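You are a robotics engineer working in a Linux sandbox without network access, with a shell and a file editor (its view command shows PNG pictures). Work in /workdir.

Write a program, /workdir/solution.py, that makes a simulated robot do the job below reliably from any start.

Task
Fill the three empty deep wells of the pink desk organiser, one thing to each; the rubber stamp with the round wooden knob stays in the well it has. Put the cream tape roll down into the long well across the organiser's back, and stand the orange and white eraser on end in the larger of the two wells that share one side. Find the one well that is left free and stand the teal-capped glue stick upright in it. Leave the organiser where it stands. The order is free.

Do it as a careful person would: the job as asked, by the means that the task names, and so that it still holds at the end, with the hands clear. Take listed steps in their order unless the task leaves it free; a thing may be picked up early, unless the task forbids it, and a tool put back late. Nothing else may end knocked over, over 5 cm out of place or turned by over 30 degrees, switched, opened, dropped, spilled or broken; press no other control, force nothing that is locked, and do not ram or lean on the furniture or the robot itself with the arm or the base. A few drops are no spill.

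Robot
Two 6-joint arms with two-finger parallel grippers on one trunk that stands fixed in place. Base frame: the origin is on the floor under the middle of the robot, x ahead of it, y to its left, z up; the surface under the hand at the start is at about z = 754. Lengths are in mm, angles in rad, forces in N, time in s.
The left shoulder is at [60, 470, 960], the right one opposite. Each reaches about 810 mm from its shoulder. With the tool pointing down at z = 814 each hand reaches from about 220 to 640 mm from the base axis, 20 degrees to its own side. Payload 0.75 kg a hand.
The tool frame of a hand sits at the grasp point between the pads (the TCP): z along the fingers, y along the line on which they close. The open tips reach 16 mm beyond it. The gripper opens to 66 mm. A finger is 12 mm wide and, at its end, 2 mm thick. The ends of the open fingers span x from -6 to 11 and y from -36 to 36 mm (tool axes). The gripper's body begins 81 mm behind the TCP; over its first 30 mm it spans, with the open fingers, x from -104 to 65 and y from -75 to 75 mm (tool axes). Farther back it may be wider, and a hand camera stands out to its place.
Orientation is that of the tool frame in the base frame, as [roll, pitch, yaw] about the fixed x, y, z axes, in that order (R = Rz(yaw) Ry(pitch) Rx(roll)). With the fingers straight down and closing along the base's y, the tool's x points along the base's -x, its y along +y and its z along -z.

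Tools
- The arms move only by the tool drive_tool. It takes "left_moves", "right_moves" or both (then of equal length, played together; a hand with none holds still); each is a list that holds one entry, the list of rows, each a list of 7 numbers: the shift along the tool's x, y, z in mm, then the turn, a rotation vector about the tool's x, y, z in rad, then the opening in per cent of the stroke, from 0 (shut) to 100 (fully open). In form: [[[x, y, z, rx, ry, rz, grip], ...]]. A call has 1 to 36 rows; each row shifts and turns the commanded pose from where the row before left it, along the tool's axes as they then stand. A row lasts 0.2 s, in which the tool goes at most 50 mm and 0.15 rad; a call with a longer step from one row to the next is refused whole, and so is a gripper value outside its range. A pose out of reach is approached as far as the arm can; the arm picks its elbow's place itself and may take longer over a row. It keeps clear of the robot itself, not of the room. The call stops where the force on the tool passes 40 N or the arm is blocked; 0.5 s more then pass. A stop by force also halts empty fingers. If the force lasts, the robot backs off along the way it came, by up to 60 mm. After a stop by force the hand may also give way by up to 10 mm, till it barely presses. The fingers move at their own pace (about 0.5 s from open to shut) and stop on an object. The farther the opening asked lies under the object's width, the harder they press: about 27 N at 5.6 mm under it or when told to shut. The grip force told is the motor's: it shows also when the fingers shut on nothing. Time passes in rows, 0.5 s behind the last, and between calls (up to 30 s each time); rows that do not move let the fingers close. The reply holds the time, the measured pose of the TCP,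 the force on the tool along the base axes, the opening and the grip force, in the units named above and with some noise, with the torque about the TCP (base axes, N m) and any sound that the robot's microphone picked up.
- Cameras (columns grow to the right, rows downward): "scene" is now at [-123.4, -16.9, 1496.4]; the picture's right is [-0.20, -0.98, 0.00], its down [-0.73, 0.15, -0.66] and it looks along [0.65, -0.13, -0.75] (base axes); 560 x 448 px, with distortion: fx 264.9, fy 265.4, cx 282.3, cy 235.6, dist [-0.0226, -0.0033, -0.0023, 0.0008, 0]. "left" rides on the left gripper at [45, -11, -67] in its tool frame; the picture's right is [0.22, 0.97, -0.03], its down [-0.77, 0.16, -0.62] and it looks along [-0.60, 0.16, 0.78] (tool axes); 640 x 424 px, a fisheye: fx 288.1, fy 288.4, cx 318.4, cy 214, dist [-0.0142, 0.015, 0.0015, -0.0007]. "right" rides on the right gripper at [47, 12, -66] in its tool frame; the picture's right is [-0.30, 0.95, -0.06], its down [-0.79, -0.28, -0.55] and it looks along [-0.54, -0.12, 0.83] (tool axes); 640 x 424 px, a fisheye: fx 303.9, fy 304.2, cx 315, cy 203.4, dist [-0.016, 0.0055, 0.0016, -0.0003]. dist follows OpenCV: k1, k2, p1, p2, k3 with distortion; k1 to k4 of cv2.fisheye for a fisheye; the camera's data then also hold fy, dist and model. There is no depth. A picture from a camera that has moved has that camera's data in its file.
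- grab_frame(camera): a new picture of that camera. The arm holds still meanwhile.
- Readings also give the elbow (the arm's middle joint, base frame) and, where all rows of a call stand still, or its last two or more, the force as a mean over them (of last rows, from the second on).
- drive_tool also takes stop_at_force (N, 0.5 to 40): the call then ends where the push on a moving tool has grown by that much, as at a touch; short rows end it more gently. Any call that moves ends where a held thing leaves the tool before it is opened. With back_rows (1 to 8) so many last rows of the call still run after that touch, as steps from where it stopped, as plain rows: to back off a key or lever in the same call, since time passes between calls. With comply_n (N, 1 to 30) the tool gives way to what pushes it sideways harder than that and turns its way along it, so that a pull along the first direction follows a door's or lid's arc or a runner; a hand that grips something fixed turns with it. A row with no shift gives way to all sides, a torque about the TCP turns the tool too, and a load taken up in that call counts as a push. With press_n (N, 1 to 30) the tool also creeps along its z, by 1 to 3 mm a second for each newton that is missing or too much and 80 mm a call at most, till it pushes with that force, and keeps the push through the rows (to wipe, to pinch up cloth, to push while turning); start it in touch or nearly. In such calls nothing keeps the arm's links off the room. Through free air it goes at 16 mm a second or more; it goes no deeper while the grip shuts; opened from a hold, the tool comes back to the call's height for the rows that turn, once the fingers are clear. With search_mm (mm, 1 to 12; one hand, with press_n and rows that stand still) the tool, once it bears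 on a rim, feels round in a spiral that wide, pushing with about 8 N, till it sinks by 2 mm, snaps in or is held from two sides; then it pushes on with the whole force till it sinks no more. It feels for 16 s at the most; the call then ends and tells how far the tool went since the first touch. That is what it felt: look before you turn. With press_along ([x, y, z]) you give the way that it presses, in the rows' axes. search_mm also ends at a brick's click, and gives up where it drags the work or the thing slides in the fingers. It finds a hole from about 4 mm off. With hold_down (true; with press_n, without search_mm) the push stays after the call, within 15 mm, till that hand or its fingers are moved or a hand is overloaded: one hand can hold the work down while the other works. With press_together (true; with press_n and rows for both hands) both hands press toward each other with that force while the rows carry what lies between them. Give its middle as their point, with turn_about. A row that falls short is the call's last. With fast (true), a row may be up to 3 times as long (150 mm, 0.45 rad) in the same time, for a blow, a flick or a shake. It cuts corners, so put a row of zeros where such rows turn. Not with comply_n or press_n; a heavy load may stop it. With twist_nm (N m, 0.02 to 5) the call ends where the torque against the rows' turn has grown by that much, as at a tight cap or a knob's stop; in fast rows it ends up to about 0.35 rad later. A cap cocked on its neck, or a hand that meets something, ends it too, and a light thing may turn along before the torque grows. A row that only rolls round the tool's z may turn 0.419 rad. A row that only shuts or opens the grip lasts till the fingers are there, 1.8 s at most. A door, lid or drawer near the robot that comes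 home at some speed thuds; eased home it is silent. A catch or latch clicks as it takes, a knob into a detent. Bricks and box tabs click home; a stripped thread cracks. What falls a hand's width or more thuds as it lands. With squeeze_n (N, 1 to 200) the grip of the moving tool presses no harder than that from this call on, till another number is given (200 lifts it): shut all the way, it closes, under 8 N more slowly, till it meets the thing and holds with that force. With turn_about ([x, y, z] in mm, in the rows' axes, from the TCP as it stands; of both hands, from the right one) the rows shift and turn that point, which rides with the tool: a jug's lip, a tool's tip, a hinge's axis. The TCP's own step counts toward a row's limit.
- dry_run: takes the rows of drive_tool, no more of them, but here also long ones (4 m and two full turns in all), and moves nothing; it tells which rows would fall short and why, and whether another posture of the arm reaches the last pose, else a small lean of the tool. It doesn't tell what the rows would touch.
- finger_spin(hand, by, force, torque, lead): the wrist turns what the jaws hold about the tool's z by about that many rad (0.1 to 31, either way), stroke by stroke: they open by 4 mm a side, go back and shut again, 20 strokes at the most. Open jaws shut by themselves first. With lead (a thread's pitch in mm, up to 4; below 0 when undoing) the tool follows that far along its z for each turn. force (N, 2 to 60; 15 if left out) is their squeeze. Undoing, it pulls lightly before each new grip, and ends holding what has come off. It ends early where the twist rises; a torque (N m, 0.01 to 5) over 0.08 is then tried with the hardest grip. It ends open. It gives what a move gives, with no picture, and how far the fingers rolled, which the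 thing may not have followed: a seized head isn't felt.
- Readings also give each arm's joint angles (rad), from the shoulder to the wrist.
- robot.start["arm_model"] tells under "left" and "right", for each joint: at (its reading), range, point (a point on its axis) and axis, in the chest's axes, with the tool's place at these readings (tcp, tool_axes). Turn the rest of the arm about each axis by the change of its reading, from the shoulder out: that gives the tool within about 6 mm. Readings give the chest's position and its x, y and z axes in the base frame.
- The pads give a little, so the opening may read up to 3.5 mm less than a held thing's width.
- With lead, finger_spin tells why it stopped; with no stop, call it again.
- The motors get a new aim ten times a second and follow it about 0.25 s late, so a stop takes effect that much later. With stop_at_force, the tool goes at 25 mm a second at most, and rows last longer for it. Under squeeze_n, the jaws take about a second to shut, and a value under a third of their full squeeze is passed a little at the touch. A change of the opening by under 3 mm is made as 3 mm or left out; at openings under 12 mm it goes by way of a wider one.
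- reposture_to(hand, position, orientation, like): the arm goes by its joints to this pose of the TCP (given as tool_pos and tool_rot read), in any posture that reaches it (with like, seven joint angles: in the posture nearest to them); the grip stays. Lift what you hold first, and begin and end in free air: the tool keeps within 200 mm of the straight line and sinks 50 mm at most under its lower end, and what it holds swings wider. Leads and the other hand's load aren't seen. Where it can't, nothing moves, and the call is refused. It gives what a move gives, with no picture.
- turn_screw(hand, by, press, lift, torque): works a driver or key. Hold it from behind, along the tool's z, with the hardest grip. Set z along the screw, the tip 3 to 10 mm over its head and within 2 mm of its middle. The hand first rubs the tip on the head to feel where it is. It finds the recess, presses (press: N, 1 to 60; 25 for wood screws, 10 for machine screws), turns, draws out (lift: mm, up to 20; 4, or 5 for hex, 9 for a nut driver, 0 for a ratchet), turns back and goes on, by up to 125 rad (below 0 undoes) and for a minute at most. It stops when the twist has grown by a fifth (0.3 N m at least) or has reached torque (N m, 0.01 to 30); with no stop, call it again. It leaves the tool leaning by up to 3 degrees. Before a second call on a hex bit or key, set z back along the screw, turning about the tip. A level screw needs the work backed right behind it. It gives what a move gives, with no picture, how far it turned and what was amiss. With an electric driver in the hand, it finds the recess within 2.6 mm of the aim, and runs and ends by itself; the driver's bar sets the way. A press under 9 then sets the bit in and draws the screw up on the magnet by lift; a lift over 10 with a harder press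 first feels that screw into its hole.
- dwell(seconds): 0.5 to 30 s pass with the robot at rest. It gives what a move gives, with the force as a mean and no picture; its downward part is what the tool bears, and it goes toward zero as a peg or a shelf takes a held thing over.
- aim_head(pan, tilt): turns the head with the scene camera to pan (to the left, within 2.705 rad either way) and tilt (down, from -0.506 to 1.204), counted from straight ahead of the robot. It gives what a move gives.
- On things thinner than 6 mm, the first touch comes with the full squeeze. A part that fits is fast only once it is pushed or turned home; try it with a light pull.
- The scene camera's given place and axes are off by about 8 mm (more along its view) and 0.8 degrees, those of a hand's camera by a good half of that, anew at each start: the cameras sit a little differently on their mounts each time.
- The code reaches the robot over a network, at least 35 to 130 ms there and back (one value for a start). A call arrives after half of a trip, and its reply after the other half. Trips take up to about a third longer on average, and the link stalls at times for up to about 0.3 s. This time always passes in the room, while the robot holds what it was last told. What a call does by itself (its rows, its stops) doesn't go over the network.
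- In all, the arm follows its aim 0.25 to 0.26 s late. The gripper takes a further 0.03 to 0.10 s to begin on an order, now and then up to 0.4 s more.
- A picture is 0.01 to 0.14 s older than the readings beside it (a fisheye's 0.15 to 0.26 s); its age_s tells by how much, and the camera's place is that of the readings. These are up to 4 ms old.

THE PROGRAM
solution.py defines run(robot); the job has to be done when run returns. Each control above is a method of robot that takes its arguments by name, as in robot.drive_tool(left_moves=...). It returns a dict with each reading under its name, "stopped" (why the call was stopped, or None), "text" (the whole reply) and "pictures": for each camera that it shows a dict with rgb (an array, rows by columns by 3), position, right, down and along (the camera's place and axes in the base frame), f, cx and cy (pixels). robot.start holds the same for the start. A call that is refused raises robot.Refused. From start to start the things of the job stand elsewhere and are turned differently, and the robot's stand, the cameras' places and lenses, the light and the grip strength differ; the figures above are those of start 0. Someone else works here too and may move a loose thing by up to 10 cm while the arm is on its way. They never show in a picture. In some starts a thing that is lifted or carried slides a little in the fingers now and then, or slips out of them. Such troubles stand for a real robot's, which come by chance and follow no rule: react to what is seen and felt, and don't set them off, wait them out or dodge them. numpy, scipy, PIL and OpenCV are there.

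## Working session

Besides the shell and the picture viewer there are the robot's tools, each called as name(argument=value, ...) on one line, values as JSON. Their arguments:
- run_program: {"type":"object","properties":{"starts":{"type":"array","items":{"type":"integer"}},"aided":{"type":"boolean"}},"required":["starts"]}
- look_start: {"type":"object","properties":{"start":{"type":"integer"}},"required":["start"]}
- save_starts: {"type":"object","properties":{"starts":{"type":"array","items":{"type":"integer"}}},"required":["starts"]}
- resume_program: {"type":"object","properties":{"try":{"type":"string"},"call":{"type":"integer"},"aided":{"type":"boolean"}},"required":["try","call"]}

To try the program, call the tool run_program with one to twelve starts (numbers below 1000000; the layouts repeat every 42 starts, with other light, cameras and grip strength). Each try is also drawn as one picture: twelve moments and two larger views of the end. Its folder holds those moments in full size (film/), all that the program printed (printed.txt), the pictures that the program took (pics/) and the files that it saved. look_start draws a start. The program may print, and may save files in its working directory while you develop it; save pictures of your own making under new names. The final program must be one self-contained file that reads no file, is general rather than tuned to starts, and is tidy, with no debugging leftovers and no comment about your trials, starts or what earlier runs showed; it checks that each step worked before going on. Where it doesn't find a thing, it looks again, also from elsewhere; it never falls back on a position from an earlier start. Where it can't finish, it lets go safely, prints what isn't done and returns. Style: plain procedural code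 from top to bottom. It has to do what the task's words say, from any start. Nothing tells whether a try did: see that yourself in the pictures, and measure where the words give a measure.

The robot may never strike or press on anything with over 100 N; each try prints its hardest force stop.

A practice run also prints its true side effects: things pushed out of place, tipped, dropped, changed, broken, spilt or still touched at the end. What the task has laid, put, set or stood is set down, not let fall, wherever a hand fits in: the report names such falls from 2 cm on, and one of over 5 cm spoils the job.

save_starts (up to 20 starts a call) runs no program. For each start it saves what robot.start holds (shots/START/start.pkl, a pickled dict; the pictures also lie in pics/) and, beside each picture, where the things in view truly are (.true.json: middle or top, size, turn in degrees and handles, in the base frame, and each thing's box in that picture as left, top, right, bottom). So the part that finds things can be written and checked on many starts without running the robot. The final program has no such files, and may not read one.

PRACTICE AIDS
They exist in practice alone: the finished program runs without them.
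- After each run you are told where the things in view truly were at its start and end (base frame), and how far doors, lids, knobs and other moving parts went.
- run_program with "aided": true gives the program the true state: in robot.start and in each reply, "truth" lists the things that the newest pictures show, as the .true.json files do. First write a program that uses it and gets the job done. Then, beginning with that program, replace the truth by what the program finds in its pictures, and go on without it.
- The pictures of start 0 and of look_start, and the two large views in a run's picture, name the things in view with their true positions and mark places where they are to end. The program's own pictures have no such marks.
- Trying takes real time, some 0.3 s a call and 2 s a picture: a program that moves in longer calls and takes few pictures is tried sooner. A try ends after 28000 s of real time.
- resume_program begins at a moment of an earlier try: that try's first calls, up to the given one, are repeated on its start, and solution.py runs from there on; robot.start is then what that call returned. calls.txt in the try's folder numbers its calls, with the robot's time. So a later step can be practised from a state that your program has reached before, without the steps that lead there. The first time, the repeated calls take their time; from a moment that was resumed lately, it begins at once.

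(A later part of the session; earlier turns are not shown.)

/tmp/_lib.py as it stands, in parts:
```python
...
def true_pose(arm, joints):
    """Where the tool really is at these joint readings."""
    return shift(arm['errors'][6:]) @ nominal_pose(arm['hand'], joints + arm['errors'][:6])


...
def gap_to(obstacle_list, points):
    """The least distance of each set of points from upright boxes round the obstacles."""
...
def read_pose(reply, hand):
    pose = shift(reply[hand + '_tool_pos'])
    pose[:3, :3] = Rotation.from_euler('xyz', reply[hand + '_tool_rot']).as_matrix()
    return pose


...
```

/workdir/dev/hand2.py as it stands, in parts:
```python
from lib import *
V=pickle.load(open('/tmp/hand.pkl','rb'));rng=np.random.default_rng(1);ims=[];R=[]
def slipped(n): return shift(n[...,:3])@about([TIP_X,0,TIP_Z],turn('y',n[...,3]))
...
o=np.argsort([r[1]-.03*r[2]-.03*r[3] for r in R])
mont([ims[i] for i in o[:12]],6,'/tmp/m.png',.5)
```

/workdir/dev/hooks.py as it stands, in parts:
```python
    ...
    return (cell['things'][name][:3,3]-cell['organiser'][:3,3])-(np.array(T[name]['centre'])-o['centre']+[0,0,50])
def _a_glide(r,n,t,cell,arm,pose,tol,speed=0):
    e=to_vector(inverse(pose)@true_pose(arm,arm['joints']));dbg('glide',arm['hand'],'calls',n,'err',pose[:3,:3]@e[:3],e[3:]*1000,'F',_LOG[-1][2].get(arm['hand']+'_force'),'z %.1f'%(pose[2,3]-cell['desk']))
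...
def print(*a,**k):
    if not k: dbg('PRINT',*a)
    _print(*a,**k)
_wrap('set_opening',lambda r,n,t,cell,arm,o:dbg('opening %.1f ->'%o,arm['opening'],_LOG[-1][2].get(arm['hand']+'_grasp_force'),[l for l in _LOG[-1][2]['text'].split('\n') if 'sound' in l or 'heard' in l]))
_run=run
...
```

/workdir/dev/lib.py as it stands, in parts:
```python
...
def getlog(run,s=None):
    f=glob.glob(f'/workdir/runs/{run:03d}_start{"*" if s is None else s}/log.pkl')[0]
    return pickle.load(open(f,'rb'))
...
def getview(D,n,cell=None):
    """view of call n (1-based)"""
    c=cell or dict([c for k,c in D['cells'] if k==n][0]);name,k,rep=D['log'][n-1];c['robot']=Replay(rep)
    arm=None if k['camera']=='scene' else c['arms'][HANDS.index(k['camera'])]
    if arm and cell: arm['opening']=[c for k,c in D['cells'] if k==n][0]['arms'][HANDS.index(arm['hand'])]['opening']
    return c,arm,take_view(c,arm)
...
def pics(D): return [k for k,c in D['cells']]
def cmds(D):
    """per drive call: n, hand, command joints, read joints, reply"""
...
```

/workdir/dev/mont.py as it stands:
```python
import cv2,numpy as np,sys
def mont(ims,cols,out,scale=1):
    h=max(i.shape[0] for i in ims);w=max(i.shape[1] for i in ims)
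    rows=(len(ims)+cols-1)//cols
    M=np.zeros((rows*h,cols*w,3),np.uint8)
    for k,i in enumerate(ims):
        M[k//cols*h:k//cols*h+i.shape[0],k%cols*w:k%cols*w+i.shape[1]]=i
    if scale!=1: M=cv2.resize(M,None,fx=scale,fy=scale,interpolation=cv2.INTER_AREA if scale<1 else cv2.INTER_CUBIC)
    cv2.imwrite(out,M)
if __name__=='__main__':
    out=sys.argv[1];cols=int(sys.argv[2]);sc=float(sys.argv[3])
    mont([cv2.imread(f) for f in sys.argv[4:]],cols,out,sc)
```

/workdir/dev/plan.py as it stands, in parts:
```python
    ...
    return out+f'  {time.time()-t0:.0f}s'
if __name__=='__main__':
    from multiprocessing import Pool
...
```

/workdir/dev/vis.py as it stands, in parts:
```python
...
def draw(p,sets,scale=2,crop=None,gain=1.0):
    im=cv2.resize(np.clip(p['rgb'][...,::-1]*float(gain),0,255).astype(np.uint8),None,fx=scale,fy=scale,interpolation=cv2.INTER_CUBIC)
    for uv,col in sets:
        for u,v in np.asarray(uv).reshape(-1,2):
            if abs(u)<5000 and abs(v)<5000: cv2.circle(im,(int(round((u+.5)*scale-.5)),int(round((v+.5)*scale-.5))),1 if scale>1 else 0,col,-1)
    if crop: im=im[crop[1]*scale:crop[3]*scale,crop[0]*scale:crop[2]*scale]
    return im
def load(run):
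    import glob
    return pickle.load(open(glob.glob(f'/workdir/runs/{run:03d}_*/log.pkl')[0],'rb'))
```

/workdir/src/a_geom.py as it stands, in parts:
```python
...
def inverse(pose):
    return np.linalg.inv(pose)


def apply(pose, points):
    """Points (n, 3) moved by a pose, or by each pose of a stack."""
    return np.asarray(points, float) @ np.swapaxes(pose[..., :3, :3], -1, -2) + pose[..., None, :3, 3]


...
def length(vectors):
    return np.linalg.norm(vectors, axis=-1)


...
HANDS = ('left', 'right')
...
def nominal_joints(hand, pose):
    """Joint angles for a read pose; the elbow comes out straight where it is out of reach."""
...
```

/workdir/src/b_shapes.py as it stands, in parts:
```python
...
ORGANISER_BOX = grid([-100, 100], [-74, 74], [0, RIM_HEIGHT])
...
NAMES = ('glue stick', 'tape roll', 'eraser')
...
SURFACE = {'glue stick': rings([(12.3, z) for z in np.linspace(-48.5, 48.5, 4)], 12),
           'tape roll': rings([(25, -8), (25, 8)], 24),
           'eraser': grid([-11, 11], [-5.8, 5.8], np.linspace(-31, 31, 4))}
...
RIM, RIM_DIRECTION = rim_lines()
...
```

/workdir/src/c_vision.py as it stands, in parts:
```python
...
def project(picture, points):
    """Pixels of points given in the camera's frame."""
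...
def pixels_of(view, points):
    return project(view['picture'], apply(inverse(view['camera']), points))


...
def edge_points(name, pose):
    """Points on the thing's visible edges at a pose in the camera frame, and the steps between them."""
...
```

run_program(starts=[42,54,69,71,65,60], aided=true)

```text
start 42: the program ran to its end; ended at 478 s after 212 calls; force stops 0; side effects: none; picture: runs/012_start42/film.png
truly, at the start (base frame, mm): tape roll middle [286.0, 107.0, 762.0], turned 156.0 degrees; glue stick middle [446.0, 67.0, 802.0], turned -37.0 degrees; pink organiser small well top [522.0, 134.0, 758.0], turned -95.0 degrees; eraser middle [441.0, -141.0, 760.0], turned -117.0 degrees; rubber stamp middle [540.0, -14.0, 797.0], turned -5.0 degrees; upper drawer of the pink organiser middle [535.0, 59.0, 810.0], slid to 0.0 (shut 0.0, open 72.0); lower drawer of the pink organiser middle [535.0, 59.0, 770.0], slid to 0.0 (shut 0.0, open 72.0); desk organiser middle [568.0, 56.0, 804.0], turned -95.0 degrees
truly, at the end (base frame, mm): glue stick middle [524.0, 131.0, 806.0], turned -51.0 degrees; pink organiser small well top [521.0, 134.0, 758.0], turned -95.0 degrees; eraser middle [568.0, 136.0, 789.0], turned 92.0 degrees
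truly, parts that move: upper drawer of the pink organiser slides from 0 (shut) to 72 (open) mm: 0 at the start, 0 to 0 on the way, 0 at the end; lower drawer of the pink organiser slides from 0 (shut) to 72 (open) mm: 0 at the start, 0 to 0 on the way, 0 at the end
Trying again: the glue stick slid in the fingers
Trying again: the tape roll has moved
Trying again: the tape roll slid in the fingers
Trying again: the tape roll slid in the fingers
Trying again: the eraser slid in the fingers
Trying again: the eraser slid in the fingers
Trying again: the eraser slid in the fingers
Trying again: the eraser slid in the fingers
Trying again: the eraser slid in the fingers

start 54: the program ran to its end; ended at 467 s after 212 calls; force stops 0; side effects: none; picture: runs/012_start54/film.png
truly, at the start (base frame, mm): tape roll middle [279.0, -37.0, 751.0], turned 23.0 degrees; glue stick middle [284.0, 77.0, 791.0], turned -107.0 degrees; pink organiser small well top [568.0, 136.0, 747.0], turned -104.0 degrees; eraser middle [287.0, -167.0, 749.0], turned -167.0 degrees; rubber stamp middle [563.0, -14.0, 786.0], turned -14.0 degrees; upper drawer of the pink organiser middle [569.0, 60.0, 799.0], slid to 0.0 (shut 0.0, open 72.0); lower drawer of the pink organiser middle [569.0, 60.0, 760.0], slid to 0.0 (shut 0.0, open 72.0); desk organiser middle [601.0, 52.0, 793.0], turned -104.0 degrees; printed sheet middle [647.0, -253.0, 744.0], its own corners [[486.0, -168.0, 743.0], [513.0, -376.0, 745.0], [807.0, -337.0, 752.0], [781.0, -130.0, 743.0]], 100% lying open
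truly, at the end (base frame, mm): glue stick middle [568.0, 133.0, 795.0], turned -134.0 degrees; pink organiser small well top [568.0, 135.0, 747.0], turned -104.0 degrees; eraser middle [621.0, 113.0, 778.0], turned 152.0 degrees
truly, parts that move: upper drawer of the pink organiser slides from 0 (shut) to 72 (open) mm: 0 at the start, 0 to 0 on the way, 0 at the end; lower drawer of the pink organiser slides from 0 (shut) to 72 (open) mm: 0 at the start, 0 to 0 on the way, 0 at the end
Trying again: the glue stick slid in the fingers
Trying again: the left hand is held up
Trying again: the glue stick slid in the fingers
Trying again: the tape roll slid in the fingers
Trying again: the eraser slid in the fingers
Trying again: the eraser has moved
Trying again: the eraser slid in the fingers
Trying again: the eraser slid in the fingers

start 69: the program ran to its end; ended at 262 s after 131 calls; force stops 1, the hardest at 40 N; side effects: glue is still touched; picture: runs/012_start69/film.png
truly, at the start (base frame, mm): tape roll middle [460.0, -96.0, 750.0], turned 147.0 degrees; glue stick middle [301.0, 70.0, 790.0], turned 116.0 degrees; pink organiser small well top [564.0, -21.0, 746.0], turned -109.0 degrees; eraser middle [374.0, -168.0, 748.0], turned -37.0 degrees; upper drawer of the pink organiser middle [558.0, -96.0, 798.0], slid to 0.0 (shut 0.0, open 72.0); lower drawer of the pink organiser middle [558.0, -96.0, 759.0], slid to 0.0 (shut 0.0, open 72.0); desk organiser middle [590.0, -107.0, 792.0], turned -109.0 degrees; rubber stamp middle [546.0, -169.0, 785.0], turned -19.0 degrees
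truly, at the end (base frame, mm): tape roll middle [460.0, -96.0, 750.0], turned 147.0 degrees; glue stick middle [277.0, 407.0, 1114.0], turned -86.0 degrees; pink organiser small well top [602.0, -38.0, 746.0], turned -119.0 degrees; eraser middle [374.0, -168.0, 748.0], turned -37.0 degrees
truly, parts that move: upper drawer of the pink organiser slides from 0 (shut) to 72 (open) mm: 0 at the start, 0 to 0 on the way, 0 at the end; lower drawer of the pink organiser slides from 0 (shut) to 72 (open) mm: 0 at the start, 0 to 0 on the way, 0 at the end
Trying again: the glue stick slid in the fingers
Trying again: the glue stick slid in the fingers
Trying again: the left hand is held up
Trying again: the left hand is held up
Trying again: the left hand is held up
Trying again: the glue stick slid in the fingers
Trying again: there is no place for the glue stick
Trying again: there is no place for the glue stick
Trying again: there is no place for the glue stick
Trying again: there is no place for the glue stick
Trying again: there is no place for the glue stick
Trying again: there is no place for the glue stick
Trying again: there is no place for the glue stick
Trying again: there is no place for the glue stick
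Not done: glue stick
Trying again: there is no place for the tape roll
Trying again: there is no place for the tape roll
Trying again: there is no place for the tape roll
Trying again: there is no place for the tape roll
Trying again: there is no place for the tape roll
Trying again: there is no place for the tape roll
Trying again: there is no place for the tape roll
Trying again: there is no place for the tape roll
Trying again: there is no place for the tape roll
Trying again: there is no place for the tape roll
Trying again: there is no place for the tape roll
Trying again: there is no place for the tape roll
Trying again: there is no place for the tape roll
Trying again: there is no place for the tape roll
Not done: tape roll
Trying again: there is no place for the eraser
Trying again: there is no place for the eraser
Trying again: there is no place for the eraser
Trying again: there is no place for the eraser
Trying again: there is no place for the eraser
Trying again: there is no place for the eraser
Trying again: there is no place for the eraser
Trying again: there is no place for the eraser
Trying again: there is no place for the eraser
Trying again: there is no place for the eraser
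Trying again: there is no place for the eraser
Trying again: there is no place for the eraser
Trying again: there is no place for the eraser
Trying again: there is no place for the eraser
Not done: eraser

start 71: the program ran to its end; ended at 434 s after 191 calls; force stops 0; side effects: none; picture: runs/012_start71/film.png
truly, at the start (base frame, mm): tape roll middle [282.0, 97.0, 753.0], turned -20.0 degrees; glue stick middle [304.0, 177.0, 793.0], turned -25.0 degrees; pink organiser small well top [507.0, 142.0, 749.0], turned -100.0 degrees; eraser middle [365.0, -181.0, 751.0], turned 102.0 degrees; rubber stamp middle [512.0, -8.0, 788.0], turned -10.0 degrees; upper drawer of the pink organiser middle [513.0, 66.0, 801.0], slid to 0.0 (shut 0.0, open 72.0); desk organiser middle [546.0, 60.0, 795.0], turned -100.0 degrees; lower drawer of the pink organiser middle [513.0, 66.0, 761.0], slid to 0.0 (shut 0.0, open 72.0)
truly, at the end (base frame, mm): tape roll middle [596.0, 51.0, 774.0], turned 63.0 degrees; pink organiser long well top [594.0, 52.0, 749.0], turned -100.0 degrees; glue stick middle [506.0, 143.0, 797.0], turned 142.0 degrees; pink organiser small well top [507.0, 142.0, 749.0], turned -100.0 degrees; eraser middle [566.0, 125.0, 780.0], turned -109.0 degrees; pink organiser square well top [554.0, 133.0, 749.0], turned -100.0 degrees
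truly, parts that move: upper drawer of the pink organiser slides from 0 (shut) to 72 (open) mm: 0 at the start, 0 to 0 on the way, 0 at the end; lower drawer of the pink organiser slides from 0 (shut) to 72 (open) mm: 0 at the start, 0 to 0 on the way, 0 at the end
Trying again: the glue stick slid in the fingers
Trying again: the tape roll slid in the fingers
Trying again: the eraser is not where it was
Trying again: the eraser slipped out of the fingers
Trying again: the eraser slid in the fingers

start 65: the program ran to its end; ended at 406 s after 177 calls; force stops 0; side effects: none; picture: runs/012_start65/film.png
truly, at the start (base frame, mm): tape roll middle [343.0, 50.0, 754.0], turned -10.0 degrees; glue stick middle [405.0, 187.0, 794.0], turned 76.0 degrees; pink organiser small well top [483.0, 13.0, 750.0], turned -88.0 degrees; eraser middle [232.0, -235.0, 751.0], turned -75.0 degrees; upper drawer of the pink organiser middle [504.0, -60.0, 802.0], slid to 0.0 (shut 0.0, open 72.0); rubber stamp middle [518.0, -133.0, 789.0], turned 2.0 degrees; lower drawer of the pink organiser middle [504.0, -60.0, 762.0], slid to 0.0 (shut 0.0, open 72.0); desk organiser middle [538.0, -59.0, 796.0], turned -88.0 degrees; printed sheet middle [512.0, -344.0, 746.0], its own corners [[370.0, -229.0, 746.0], [357.0, -439.0, 747.0], [653.0, -457.0, 754.0], [667.0, -248.0, 746.0]], 100% lying open
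truly, at the end (base frame, mm): tape roll middle [585.0, -82.0, 775.0], turned 127.0 degrees; glue stick middle [484.0, 8.0, 798.0], turned 13.0 degrees; pink organiser small well top [483.0, 13.0, 750.0], turned -88.0 degrees; eraser middle [530.0, 11.0, 781.0], turned -142.0 degrees; pink organiser square well top [531.0, 14.0, 750.0], turned -88.0 degrees
truly, parts that move: upper drawer of the pink organiser slides from 0 (shut) to 72 (open) mm: 0 at the start, 0 to 0 on the way, 0 at the end; lower drawer of the pink organiser slides from 0 (shut) to 72 (open) mm: 0 at the start, 0 to 0 on the way, 0 at the end
Trying again: the tape roll has moved
Trying again: the tape roll slid in the fingers
Trying again: the tape roll slid in the fingers
Trying again: the eraser slid in the fingers

start 60: the program ran to its end; ended at 353 s after 148 calls; force stops 0; side effects: none; picture: runs/012_start60/film.png
truly, at the start (base frame, mm): tape roll middle [311.0, 136.0, 756.0], turned -149.0 degrees; glue stick middle [220.0, 96.0, 797.0], turned -32.0 degrees; pink organiser small well top [414.0, 141.0, 752.0], turned -99.0 degrees; eraser middle [264.0, -166.0, 754.0], turned 68.0 degrees; rubber stamp middle [421.0, -8.0, 791.0], turned -9.0 degrees; upper drawer of the pink organiser middle [421.0, 66.0, 804.0], slid to 0.0 (shut 0.0, open 72.0); desk organiser middle [454.0, 60.0, 798.0], turned -99.0 degrees; lower drawer of the pink organiser middle [421.0, 66.0, 765.0], slid to 0.0 (shut 0.0, open 72.0); printed sheet middle [537.0, -351.0, 749.0], its own corners [[383.0, -254.0, 748.0], [394.0, -464.0, 750.0], [691.0, -448.0, 757.0], [680.0, -239.0, 748.0]], 100% lying open
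truly, at the end (base frame, mm): tape roll middle [515.0, 80.0, 777.0], turned 76.0 degrees; glue stick middle [415.0, 137.0, 801.0], turned -141.0 degrees; pink organiser small well top [415.0, 142.0, 752.0], turned -99.0 degrees; eraser middle [460.0, 127.0, 784.0], turned -111.0 degrees; pink organiser square well top [462.0, 134.0, 752.0], turned -99.0 degrees
truly, parts that move: upper drawer of the pink organiser slides from 0 (shut) to 72 (open) mm: 0 at the start, 0 to 0 on the way, 0 at the end; lower drawer of the pink organiser slides from 0 (shut) to 72 (open) mm: 0 at the start, 0 to 0 on the way, 0 at the end
Trying again: the tape roll slid in the fingers
Trying again: the eraser slid in the fingers
```

```bash
cd /workdir; awk -F'[][]' '$2>19 && $2<100' runs/012_start69/debug.txt | grep -v "seen\|plan" | cut -c1-130 | head -60; cd dev; python3 -c "
from lib import *
print(pics(getlog(12,69)))"
```

```text
[20] calibrated right calls 16 res mm [1.4 0.7 0.3 1.1 0.7 0.7 1. ] mrad [3.4 4.2 5.6 8.  2.1 4.4 9.4] err [  0.   -0.6   1.8  -7.
[20] divider [-213.3 -150.5] 18.5
[24] divider [-215.7 -143.3] 18.5
[42] calibrated left calls 18 res mm [0.8 0.8 1.3 0.8 1.3 2.5 0.7] mrad [4.  4.3 5.5 6.5 7.2 7.7 4.7] err [-3.1  3.8 -6.7  5.8  5.
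[45] opening 43.8 -> 44.1 0.1 []
[49] track desk [0.2 0.8 0.5 0.2] 0.77
[50] glide left calls 1 err [ 0.6 -0.3  0.7] [ 2.7 -3.4 -2.4] F [3.0, -2.6, 4.9] z 112.4
[52] glide left calls 2 err [-1.2  0.5 -1.5] [-2.6  1.4 -2.6] F [8.1, -5.7, -7.7] z 98.3
[53] track desk [ 0.4  0.3 -0.2  0. ] 0.68
[54] opening 0.0 -> 23.3 24.9 []
[55] hook Traceback (most recent call last):
[56] track wide [-1.8  0.  -5.2  4.7] 0.80
[56] track tight [0. 0. 0. 0.] 0.32
[56] spot cost 33 [342.9  18.5 788.8] lean -50
[56] way in glue stick cost 31 lean -50 drop 23 at [-73.5 -52.6  75.7]
[59] track wide [-6.1  0.4 -1.8 -0.2] 0.77
[59] track tight [ 0. -0.  0.  0.] 0.43
[59] PRINT Trying again: the glue stick slid in the fingers
[60] track wide [ 0.3  0.  -0.3  0.5] 0.76
[60] track tight [-0.  0. -0.  0.] 0.74
[60] spot cost 33 [342.9  18.5 788.8] lean -49
[60] way in glue stick cost 36 lean -49 drop 29 at [-73.4 -52.6  81.2]
[62] track wide [0.7 0.2 0.1 1.9] 0.73
[62] track tight [-0.   0.1 -0.  -0. ] 0.66
[62] PRINT Trying again: the glue stick slid in the fingers
[63] track wide [ 0.1  0.  -0.1  0.5] 0.74
[63] track tight [-0.   0.1 -0.  -0. ] 0.73
[63] spot cost 34 [342.9  18.5 788.8] lean -51
[63] way in glue stick cost 39 lean -51 drop 31 at [-73.4 -52.6  84. ]
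[65] track wide [0.5 0.2 1.  0.7] 0.73
[65] track tight [ 0.4  0.3  0.3 -0.1] 0.71
[65] organiser off 1.8
[69] STOPPED stopped in row 6 (left hand): the force on the tool passed its limit at 40 N (the readings are from after the stop); 
[69] PRINT Trying again: the left hand is held up
[70] track wide [ 0.1  0.1  0.1 -0.6] 0.73
[70] track tight [-0.   0.1  0.  -0. ] 0.70
[70] spot cost 34 [342.9  18.5 788.8] lean -51
[70] way in glue stick cost 40 lean -51 drop 31 at [-73.5 -52.6  84. ]
[72] track wide [-0.4 -0.1  0.4  1.5] 0.73
[72] track tight [0. 0. 0. 0.] 0.70
[72] organiser off 1.5
[76] PRINT Trying again: the left hand is held up
[77] track wide [-0.1  0.1  2.2  1.4] 0.77
[77] track tight [ 0.   0.2  0.3 -0. ] 0.69
[77] spot cost 34 [355.6  56.4 788.8] lean -53
[77] way in glue stick cost 40 lean -53 drop 33 at [-73.4 -52.6  85.2]
[79] track wide [-0.5  0.1 -0.2 -1. ] 0.75
[79] track tight [-0.   0.1 -0.  -0. ] 0.72
[79] organiser off 2.1
[82] glide left calls 3 err [ 0.3 -0.1  4.3] [ -1.6 -11.6  -2.3] F [4.3, -8.9, 28.5] z 190.4
[86] PRINT Trying again: the left hand is held up
[87] hook Traceback (most recent call last):
[88] track wide [ 3.5  0.3 14.1  0.1] 0.38
[88] track tight [ 0.  0.  0. -0.] 0.34
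[88] spot cost 34 [355.6  56.4 788.8] lean -53
[88] way in glue stick cost 41 lean -53 drop 33 at [-73.5 -52.6  85.2]
[90] track wide [-0.4 -0.1 -1.1 -1.7] 0.35
[90] track tight [ 0. -0.  0.  0.] 0.32
[90] organiser off 41.1
[91] glide left calls 1 err [0.9 1.6 2.7] [-7.9  0.6 -7.2] F [-21.1, 21.7, -0.3] z 190.4
[4, 6, 9, 11, 13, 15, 18, 20, 22, 24, 28, 31, 33, 36, 38, 40, 42, 44, 49, 53, 56, 59, 60, 62, 63, 65, 70, 72, 77, 79, 88, 90, 93, 95, 96, 97, 98, 99, 100, 101, 102, 103, 104, 105, 106, 107, 108, 109, 110, 111, 112, 113, 114, 115, 116, 117, 118, 119, 120, 121, 122, 123, 124, 125, 126, 127, 128, 129, 130]
```

```bash
cd /workdir/dev; sed -i 's/def _a_glide(r,n,t,cell,arm,pose,tol,speed=0)/def _a_glide(r,n,t,cell,arm,pose,*a,**k)/' hooks.py; cat > show.py <<'EOF'
from lib import *
"""show.py cols scale run:start n n ... [run:start n ...]; overlays held pose as known at the NEXT picture"""
cols=int(sys.argv[1]);sc=float(sys.argv[2]);ims=[]
for a in sys.argv[3:]:
    if ':' in a: r,s=a.split(':');D=getlog(int(r),s);continue
    n=int(a);c,arm,v=getview(D,n);sets=[];p=v['picture']
    nxt=([c for k,c in D['cells'] if k>n]+[D['cell']])[0]
    if arm and arm['holds']:
        a2=nxt['arms'][HANDS.index(arm['hand'])]
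        for H,col in ((arm['held at'],(0,0,255)),(a2['held at'],(0,255,0))):
            P=inverse(arm['mount'])@H;sets.append((project(p,apply(P,edge_points(arm['holds'],P)[0])),col))
    for name,P in c['things'].items():
        P=inverse(v['camera'])@P
        if P[2,3]>30: sets.append((project(p,apply(P,edge_points(name,P)[0][::2])),(255,255,0)))
    if 'organiser' in c: sets.append((pixels_of(v,apply(c['organiser'],RIM)),(0,255,255)))
    im=draw(p,sets,2,None,min(2,150/np.percentile(p['rgb'],80))).copy();cv2.putText(im,s+' '+str(n),(20,70),0,2,(0,255,255),4);ims.append(im)
mont(ims,cols,'/tmp/m.png',sc/2)
EOF
python3 show.py 3 0.8 12:69 53 56 59 65 72 88; python3 -c "
from lib import *
D=getlog(12,69);c=[c for k,c in D['cells'] if k==70][0];arm=c['arms'][0]
for n,h,Q,q,rep in cmds(D):
  if 64<=n<=87:
    T=inverse(c['organiser'])@true_pose(arm,q);print(n,len(Q),apply(T@arm['held at'],[[0,0,-48.5]])[0].round(1),rep['left_force'],rep['left_grip_width'],q[2].round(2),[t['centre'] for t in rep.get('truth',[]) if 'desk org' in t['name'] or 'glue' in t['name']])
for n in pics(D):
  if 50<n<90: print(n,[(t['centre'],t['tilt'],t['foot_top_z']) for t in D['log'][n-1][2]['truth'] if 'glue' in t['name']])
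"
```

```text
64 7 [-71.7 -51.  122.2] [0.2, 0.3, 11.7] 23.3 0.96 [[569.0, -24.0, 888.0], [590.0, -107.0, 792.0]]
66 9 [-71.  -50.  120.8] [-4.3, 5.8, 15.9] 23.3 0.97 [[569.0, -24.0, 888.0], [590.0, -107.0, 792.0]]
67 7 [-71.8 -50.3 118.7] [0.6, -2.0, 24.1] 23.3 0.97 [[568.0, -24.0, 887.0], [590.0, -107.0, 792.0]]
68 7 [-72.  -51.  114.6] [-18.5, 21.3, 22.5] 23.3 0.97 [[568.0, -24.0, 887.0], [590.0, -107.0, 792.0]]
69 7 [-71.1 -51.6 114.5] [-3.9, 3.5, 0.7] 23.3 0.97 [[568.0, -24.0, 887.0], [590.0, -107.0, 792.0]]
71 6 [-72.9 -52.5 114.5] [-12.5, 16.0, 0.6] 23.3 0.96 [[569.0, -22.0, 887.0], [590.0, -107.0, 792.0]]
73 7 [-73.9 -48.5 114.6] [7.2, -11.5, 11.5] 23.3 0.97 [[570.0, -22.0, 888.0], [590.0, -107.0, 792.0]]
74 7 [-73.8 -48.7 114.5] [1.7, -1.5, 12.5] 23.3 0.99 [[570.0, -22.0, 887.0], [590.0, -107.0, 792.0]]
75 7 [-73.7 -49.1 114.3] [1.2, -3.7, 16.6] 23.3 0.99 [[570.0, -22.0, 887.0], [590.0, -107.0, 792.0]]
76 7 [-74.2 -50.6 113.6] [-5.3, 4.7, 18.3] 23.3 0.99 [[569.0, -22.0, 887.0], [590.0, -107.0, 792.0]]
78 6 [-73.9 -53.2 112.9] [5.2, -7.5, 20.1] 23.3 1.0 [[568.0, -22.0, 887.0], [591.0, -108.0, 792.0]]
80 7 [-73.1 -51.2 113. ] [-8.0, 7.5, 22.4] 23.3 0.99 [[569.0, -22.0, 887.0], [591.0, -108.0, 792.0]]
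81 6 [-73.1 -49.  113. ] [-17.2, 18.9, 21.2] 23.3 0.99 [[570.0, -23.0, 887.0], [591.0, -108.0, 792.0]]
82 6 [-73.5 -49.9 109.6] [4.3, -8.9, 28.5] 23.3 1.0 [[569.0, -22.0, 887.0], [591.0, -108.0, 792.0]]
83 9 [-72.8 -47.7 107. ] [-6.1, 4.8, 32.3] 23.3 1.01 [[569.0, -23.0, 887.0], [591.0, -108.0, 792.0]]
84 7 [-83.2 -72.   21.3] [-0.9, -1.5, 8.2] 23.3 1.05 [[564.0, -15.0, 843.0], [612.0, -128.0, 792.0]]
85 12 [-82.4 -61.8  62. ] [10.9, -13.8, -7.1] 23.3 1.06 [[569.0, -16.0, 885.0], [612.0, -128.0, 792.0]]
86 8 [-70.9 -47.6  97.6] [13.8, -16.1, -6.2] 23.3 1.01 [[575.0, -27.0, 921.0], [612.0, -128.0, 792.0]]
87 9 [-71.8 -50.  113. ] [2.4, -0.4, -9.5] 23.3 0.99 [[574.0, -26.0, 936.0], [612.0, -128.0, 792.0]]
53 [([301.0, 70.0, 790.0], 0, [742.0, 839.0])]
56 [([301.0, 69.0, 810.0], 2, [761.0, 859.0])]
59 [([570.0, -24.0, 896.0], 5, [846.0, 945.0])]
60 [([570.0, -24.0, 896.0], 5, [846.0, 945.0])]
62 [([569.0, -23.0, 888.0], 5, [838.0, 937.0])]
63 [([569.0, -24.0, 888.0], 5, [838.0, 937.0])]
65 [([569.0, -24.0, 888.0], 5, [838.0, 937.0])]
70 [([568.0, -24.0, 887.0], 7, [838.0, 937.0])]
72 [([569.0, -22.0, 887.0], 6, [838.0, 937.0])]
77 [([569.0, -22.0, 887.0], 7, [837.0, 937.0])]
79 [([568.0, -22.0, 887.0], 9, [837.0, 937.0])]
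88 [([574.0, -26.0, 936.0], 128, [895.0, 978.0])]
```

View /tmp/m.png

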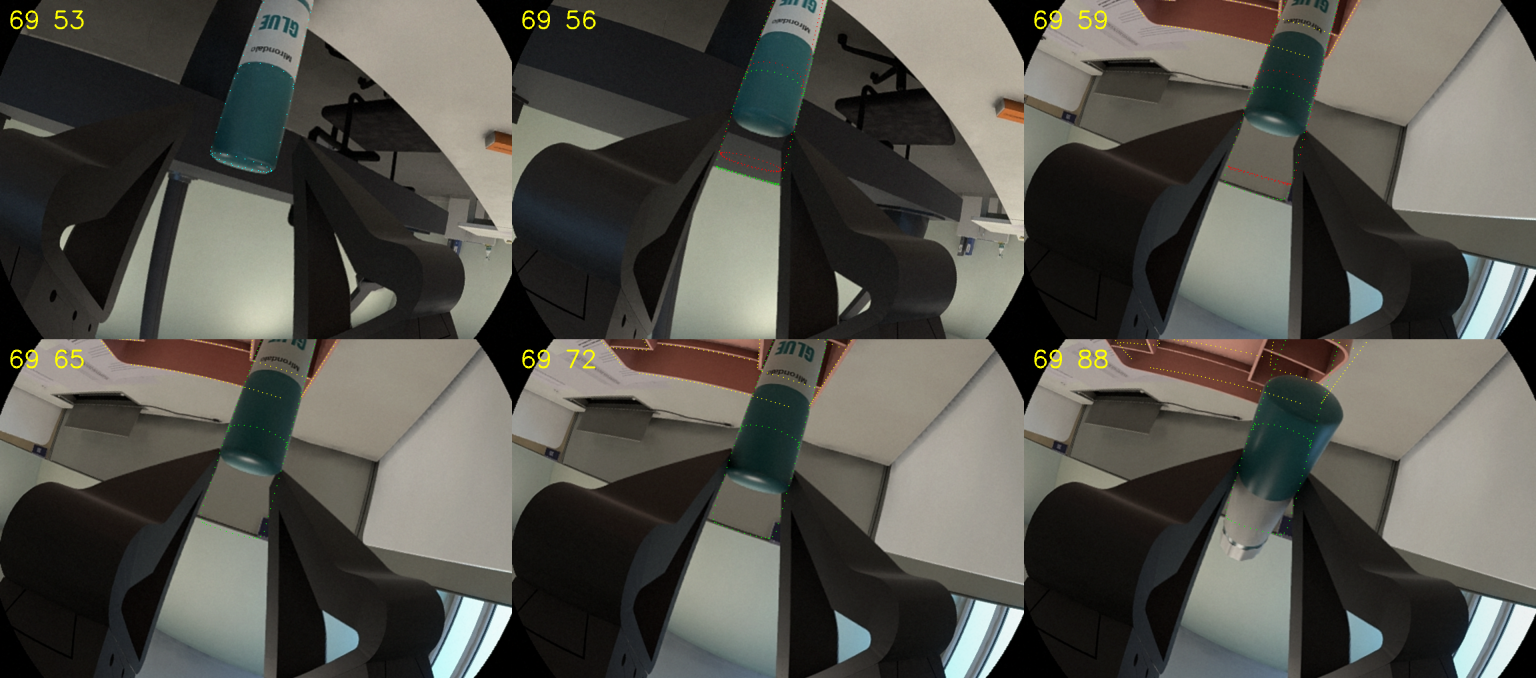

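```bash
cd /workdir/dev; cat > slides.py <<'EOF'
from lib import *
import re
for f in sorted(sum([glob.glob(f'/workdir/runs/{int(r):03d}_*/log.pkl') for r in sys.argv[1:]],[])):
    D=pickle.load(open(f,'rb'));print(f.split('/')[-2]);last=None;txt=open(f.replace('log.pkl','debug.txt')).read()
    for n,(nm,k,rep) in enumerate(D['log'],1):
        cs=[c for k_,c in D['cells'] if k_<=n]
        if not cs: continue
        h=[a for a in cs[-1]['arms'] if rep[a['hand']+'_grasp_force']>8]
        if not h: last=None;continue
        arm=h[0];T=true_pose(arm,nominal_joints(arm['hand'],read_pose(rep,arm['hand'])))
        t=[t for t in rep.get('truth',[]) if t['name'] in NAMES and length(np.array(t['centre'])-T[:3,3])<90]
        if t:
            p=apply(inverse(T),[np.array(t[0]['centre'])+(off if last is not None else 0)])[0]
            if last is None:
                off=cs[-1]['things'][t[0]['name']][:3,3]-t[0]['centre'];p=apply(inverse(T),[t[0]['centre']+off])[0];t0=rep['time_s']
            elif length(p-last)>4.5: print('  TRUE',n,t[0]['name'][:4],(p-last).round(),'world',(T[:3,:3]@(p-last)).round(),'t %.0f'%(rep['time_s']-t0),'w',rep[arm['hand']+'_grip_width'],'tilt',t[0]['tilt'])
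            last=p
        m=re.findall(r'^\[%d\] track (?:wide|tight) (.*) (\S+)$'%n,txt,re.M)
        if m and float(m[0][1])>float(m[1][1])+.055: print('     seen',n,m[0][0],m[0][1],m[1][1])
        if rep['stopped']: print('  STOP',n,rep['stopped'][:100])
EOF
python3 slides.py 12 | cut -c1-120
```

```text
012_start42Traceback (most recent call last):
  File "/workdir/dev/slides.py", line 8, in <module>
    h=[a for a in cs[-1]['arms'] if rep[a['hand']+'_grasp_force']>8]
                                    ~~~^^^^^^^^^^^^^^^^^^^^^^^^^^
KeyError: 'left_grasp_force'
```

```bash
cd /workdir/dev; sed -i "s/if not cs: continue/if not cs: continue\n        rep={**prev,**rep} if 'left_force' not in rep else rep;prev=rep/; s/last=None;txt=/prev=D['start'];last=None;txt=/" slides.py; python3 slides.py 12 | cut -c1-120
```

```text
012_start42
     seen 37 [ 2.5  0.1  2.  -1. ] 0.86 0.71
     seen 71 [-1.7  0.   1.3 -1.6] 0.77 0.67
  TRUE 72 tape [-1.  3.  8.] world [-2.  7. -4.] t 10 w 48.5 tilt 87
     seen 74 [ 0.3  0.   3.9 -0.2] 0.81 0.57
     seen 96 [-0.5 -0.1 -1.  -1.8] 0.91 0.83
  TRUE 97 tape [8. 5. 3.] world [ 5.  6. -6.] t 12 w 15.1 tilt 100
     seen 98 [-0.9 -0.1  0.7 -2.6] 0.89 0.81
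  TRUE 144 eras [ 6. -1. -1.] world [-5. -4.  0.] t 10 w 20.9 tilt 46
  TRUE 145 eras [-4.  9.  6.] world [-10.  -4.   0.] t 15 w 20.8 tilt 90
     seen 147 [ 0.8  0.3  0.7 -1.9] 0.89 0.68
     seen 149 [ 0.1  0.5 -0.  -0.4] 0.87 0.76
     seen 152 [-0.2  0.4  0.1  0.3] 0.81 0.74
     seen 154 [ 0.6  0.6 -2.2 -1.9] 0.79 0.69
     seen 159 [-0.1  0.5  0.8 -0.2] 0.82 0.66
     seen 161 [-0.2  0.9  0.3  2.1] 0.81 0.74
     seen 164 [-0.4  0.4  1.2 -0.2] 0.84 0.71
     seen 169 [0.  0.5 0.2 0.4] 0.86 0.79
  TRUE 196 eras [3. 7. 1.] world [-1.  8. -2.] t 12 w 10.4 tilt 92
  TRUE 201 glue [48. -3. -2.] world [-44.   3. -19.] t 20 w 10.4 tilt 0
  TRUE 202 glue [-1. -2. -4.] world [-1. -1.  5.] t 21 w 10.4 tilt 0
  TRUE 206 glue [-1.  1. -5.] world [-1.  1.  5.] t 28 w 10.4 tilt 0
012_start54
     seen 38 [ 0.7  0.3 -1.7 -0.4] 0.71 0.60
     seen 43 [-0.4  0.2  0.2  4. ] 0.77 0.66
     seen 54 [-1.3 -0.1  1.1 -0.9] 0.70 0.51
     seen 56 [ 1.5  0.2 -1.5 -7. ] 0.77 0.66
     seen 85 [ 1.1 -0.1 -1.8 -1.4] 0.56 0.38
  TRUE 86 tape [ 4. -1. -3.] world [-5.  1.  1.] t 10 w 48.6 tilt 76
     seen 88 [-0.   0.   0.7 -0.8] 0.66 0.58
     seen 135 [-0.  -0.1 -0.1 -1.3] 0.92 0.82
     seen 139 [-6.5  0.6 -3.  13.6] 0.84 0.68
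     seen 162 [-0.1  0.2 -0.8  1.4] 0.93 0.82
     seen 191 [-1.3  0.5  1.5  2.4] 0.70 0.55
     seen 193 [ 0.3  0.4 -2.3 -0.8] 0.73 0.57
     seen 196 [ 0.3  0.2 -0.7  0.2] 0.76 0.69
  TRUE 205 glue [52. -1. -8.] world [-46.   9. -24.] t 28 w 10.4 tilt 0
  TRUE 206 tape [-64. -18.  62.] world [ 82. -36. -11.] t 30 w 10.4 tilt 90
012_start60
     seen 38 [ 0.2 -0.2 -0.2  0.7] 0.85 0.78
     seen 62 [0.  0.1 0.  1.5] 0.70 0.59
     seen 65 [ 0.   0.1 -0.7 -2.8] 0.72 0.45
     seen 85 [0.4 0.1 0.3 0.3] 0.69 0.61
     seen 129 [-0.9 -0.  -0.2  0.9] 0.93 0.79
     seen 132 [-1.6  0.3  4.8 10. ] 0.92 0.58
  TRUE 141 glue [-40. -39.  -1.] world [-52.  -1. -22.] t 36 w 20.8 tilt 0
  TRUE 142 glue [  8.   0. -10.] world [ 1.  0. 13.] t 37 w 20.8 tilt 0
012_start65
     seen 35 [-0.6 -0.1 -0.5  0.5] 0.69 0.62
     seen 67 [ 0.3  0.2 -1.4 -1.1] 0.51 0.40
     seen 70 [ 0.1  0.  -0.8  1.1] 0.67 0.57
  TRUE 112 tape [-8. -0.  2.] world [4. 7. 3.] t 14 w 15.0 tilt 89
     seen 113 [ 0.5 -0.  -0.4  0. ] 0.96 0.90
  TRUE 160 eras [-4.  1. -1.] world [-2.  4.  0.] t 8 w 10.5 tilt 74
  TRUE 161 eras [ 7.  5. -1.] world [-8.  1. -3.] t 13 w 10.5 tilt 90
     seen 162 [-1.1  0.   3.8  3. ] 0.84 0.77
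  TRUE 169 glue [54.  7. -9.] world [-46.  -4. -31.] t 25 w 10.5 tilt 0
  TRUE 170 glue [-8. -2. -8.] world [ 1. -2. 11.] t 27 w 10.5 tilt 0
012_start69
  TRUE 55 glue [12.  0. 10.] world [  1.   0. -16.] t 2 w 23.3 tilt 2
     seen 56 [-1.8  0.  -5.2  4.7] 0.80 0.32
     seen 59 [-6.1  0.4 -1.8 -0.2] 0.77 0.43
     seen 62 [0.7 0.2 0.1 1.9] 0.73 0.66
  STOP 69 stopped in row 6 (left hand): the force on the tool passed its limit at 40 N (the readings are from 
     seen 77 [-0.1  0.1  2.2  1.4] 0.77 0.69
  TRUE 84 glue [-39.  -1. -20.] world [11. -7. 42.] t 50 w 23.3 tilt 120
     seen 93 [-6.1 -0.3 -1.6  9.8] 0.38 0.25
     seen 95 [-5.4 -0.1  2.6 20. ] 0.47 0.37
  TRUE 131 glue [-1.  1.  5.] world [ 1.  1. -5.] t 113 w 23.3 tilt 77
012_start71
     seen 36 [ 0.2 -0.  -0.8 -0.4] 0.87 0.77
  TRUE 38 glue [ 2.  7. -1.] world [ 2. -6.  2.] t 13 w 23.3 tilt 5
     seen 39 [ 1.2 -0.  -0.5  4.7] 0.84 0.71
     seen 64 [ 0.5  0.1 -1.2 -0.2] 0.73 0.67
  TRUE 65 tape [-1. -7.  7.] world [ 2. -9. -5.] t 13 w 48.6 tilt 66
     seen 66 [-0.7  0.1  5.9  2. ] 0.72 0.43
  STOP 123 stopped in row 7 (left hand): the held thing left the tool; the commanded pose is now the measured o
     seen 144 [-0.2 -0.1 -0.6 -0.9] 0.82 0.66
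     seen 147 [ 0.3 -0.1 -0.3  2.6] 0.90 0.72
     seen 175 [0.5 0.3 0.8 2.8] 0.83 0.61
     seen 178 [-0.3  0.1  0.6 -1.8] 0.98 0.92
  TRUE 182 glue [53. 33. -4.] world [-48.   8. -39.] t 26 w 20.9 tilt 0
  TRUE 185 glue [-3.  3. -3.] world [-2.  2.  4.] t 31 w 20.9 tilt 0
```

```bash
cd /workdir/dev; cat > hand.py <<'EOF'
from lib import *
def collect(runs):
    E=[]
    for f in sorted(sum([glob.glob(f'/workdir/runs/{r:03d}_*/log.pkl') for r in runs],[])):
        D=pickle.load(open(f,'rb'));ep=None
        for n,c in D['cells']:
            if not any(a['holds'] for a in c['arms']): ep=None;continue
            c,arm,v=getview(D,n)
            if arm and arm['holds']:
                if ep is None: ep=[];E.append(ep)
                P=inverse(c['organiser'])@true_pose(arm,arm['joints'])@arm['held at']
                if gap_to([ORGANISER_BOX],apply(P,SURFACE[arm['holds']]))>-15 and len(ep)<6: ep.append((f.split('/')[-2][1:].replace('_start',':')+f' {n}',arm,v))
    return E
if __name__=='__main__':
    E=collect(map(int,sys.argv[1:]));pickle.dump(E,open('/tmp/hand.pkl','wb'));print(len(E),sum(map(len,E)))
EOF
python3 hand.py 10 11 12; python3 -c "
from lib import *
E=pickle.load(open('/tmp/hand.pkl','rb'));ims=[]
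for name,k in (('glue stick',[0,1,3,7]),('eraser',[0,3,4,7])):
  L=[e for e in E if e[0][1]['holds']==name]
  for i in k:
    tag,arm,v=L[i][0];P=inverse(arm['mount'])@arm['held at'];uv=project(v['picture'],apply(P,edge_points(name,P)[0]));m=((uv.min(0)+uv.max(0))/2).astype(int);m[1]=max(m[1],105)
    ims.append(draw(v['picture'],[(uv,(0,255,0))],3,(m[0]-65,m[1]-105,m[0]+65,m[1]+105),1.3))
mont(ims,4,'/tmp/m.png',.9)
"
```

```text
50 178
```

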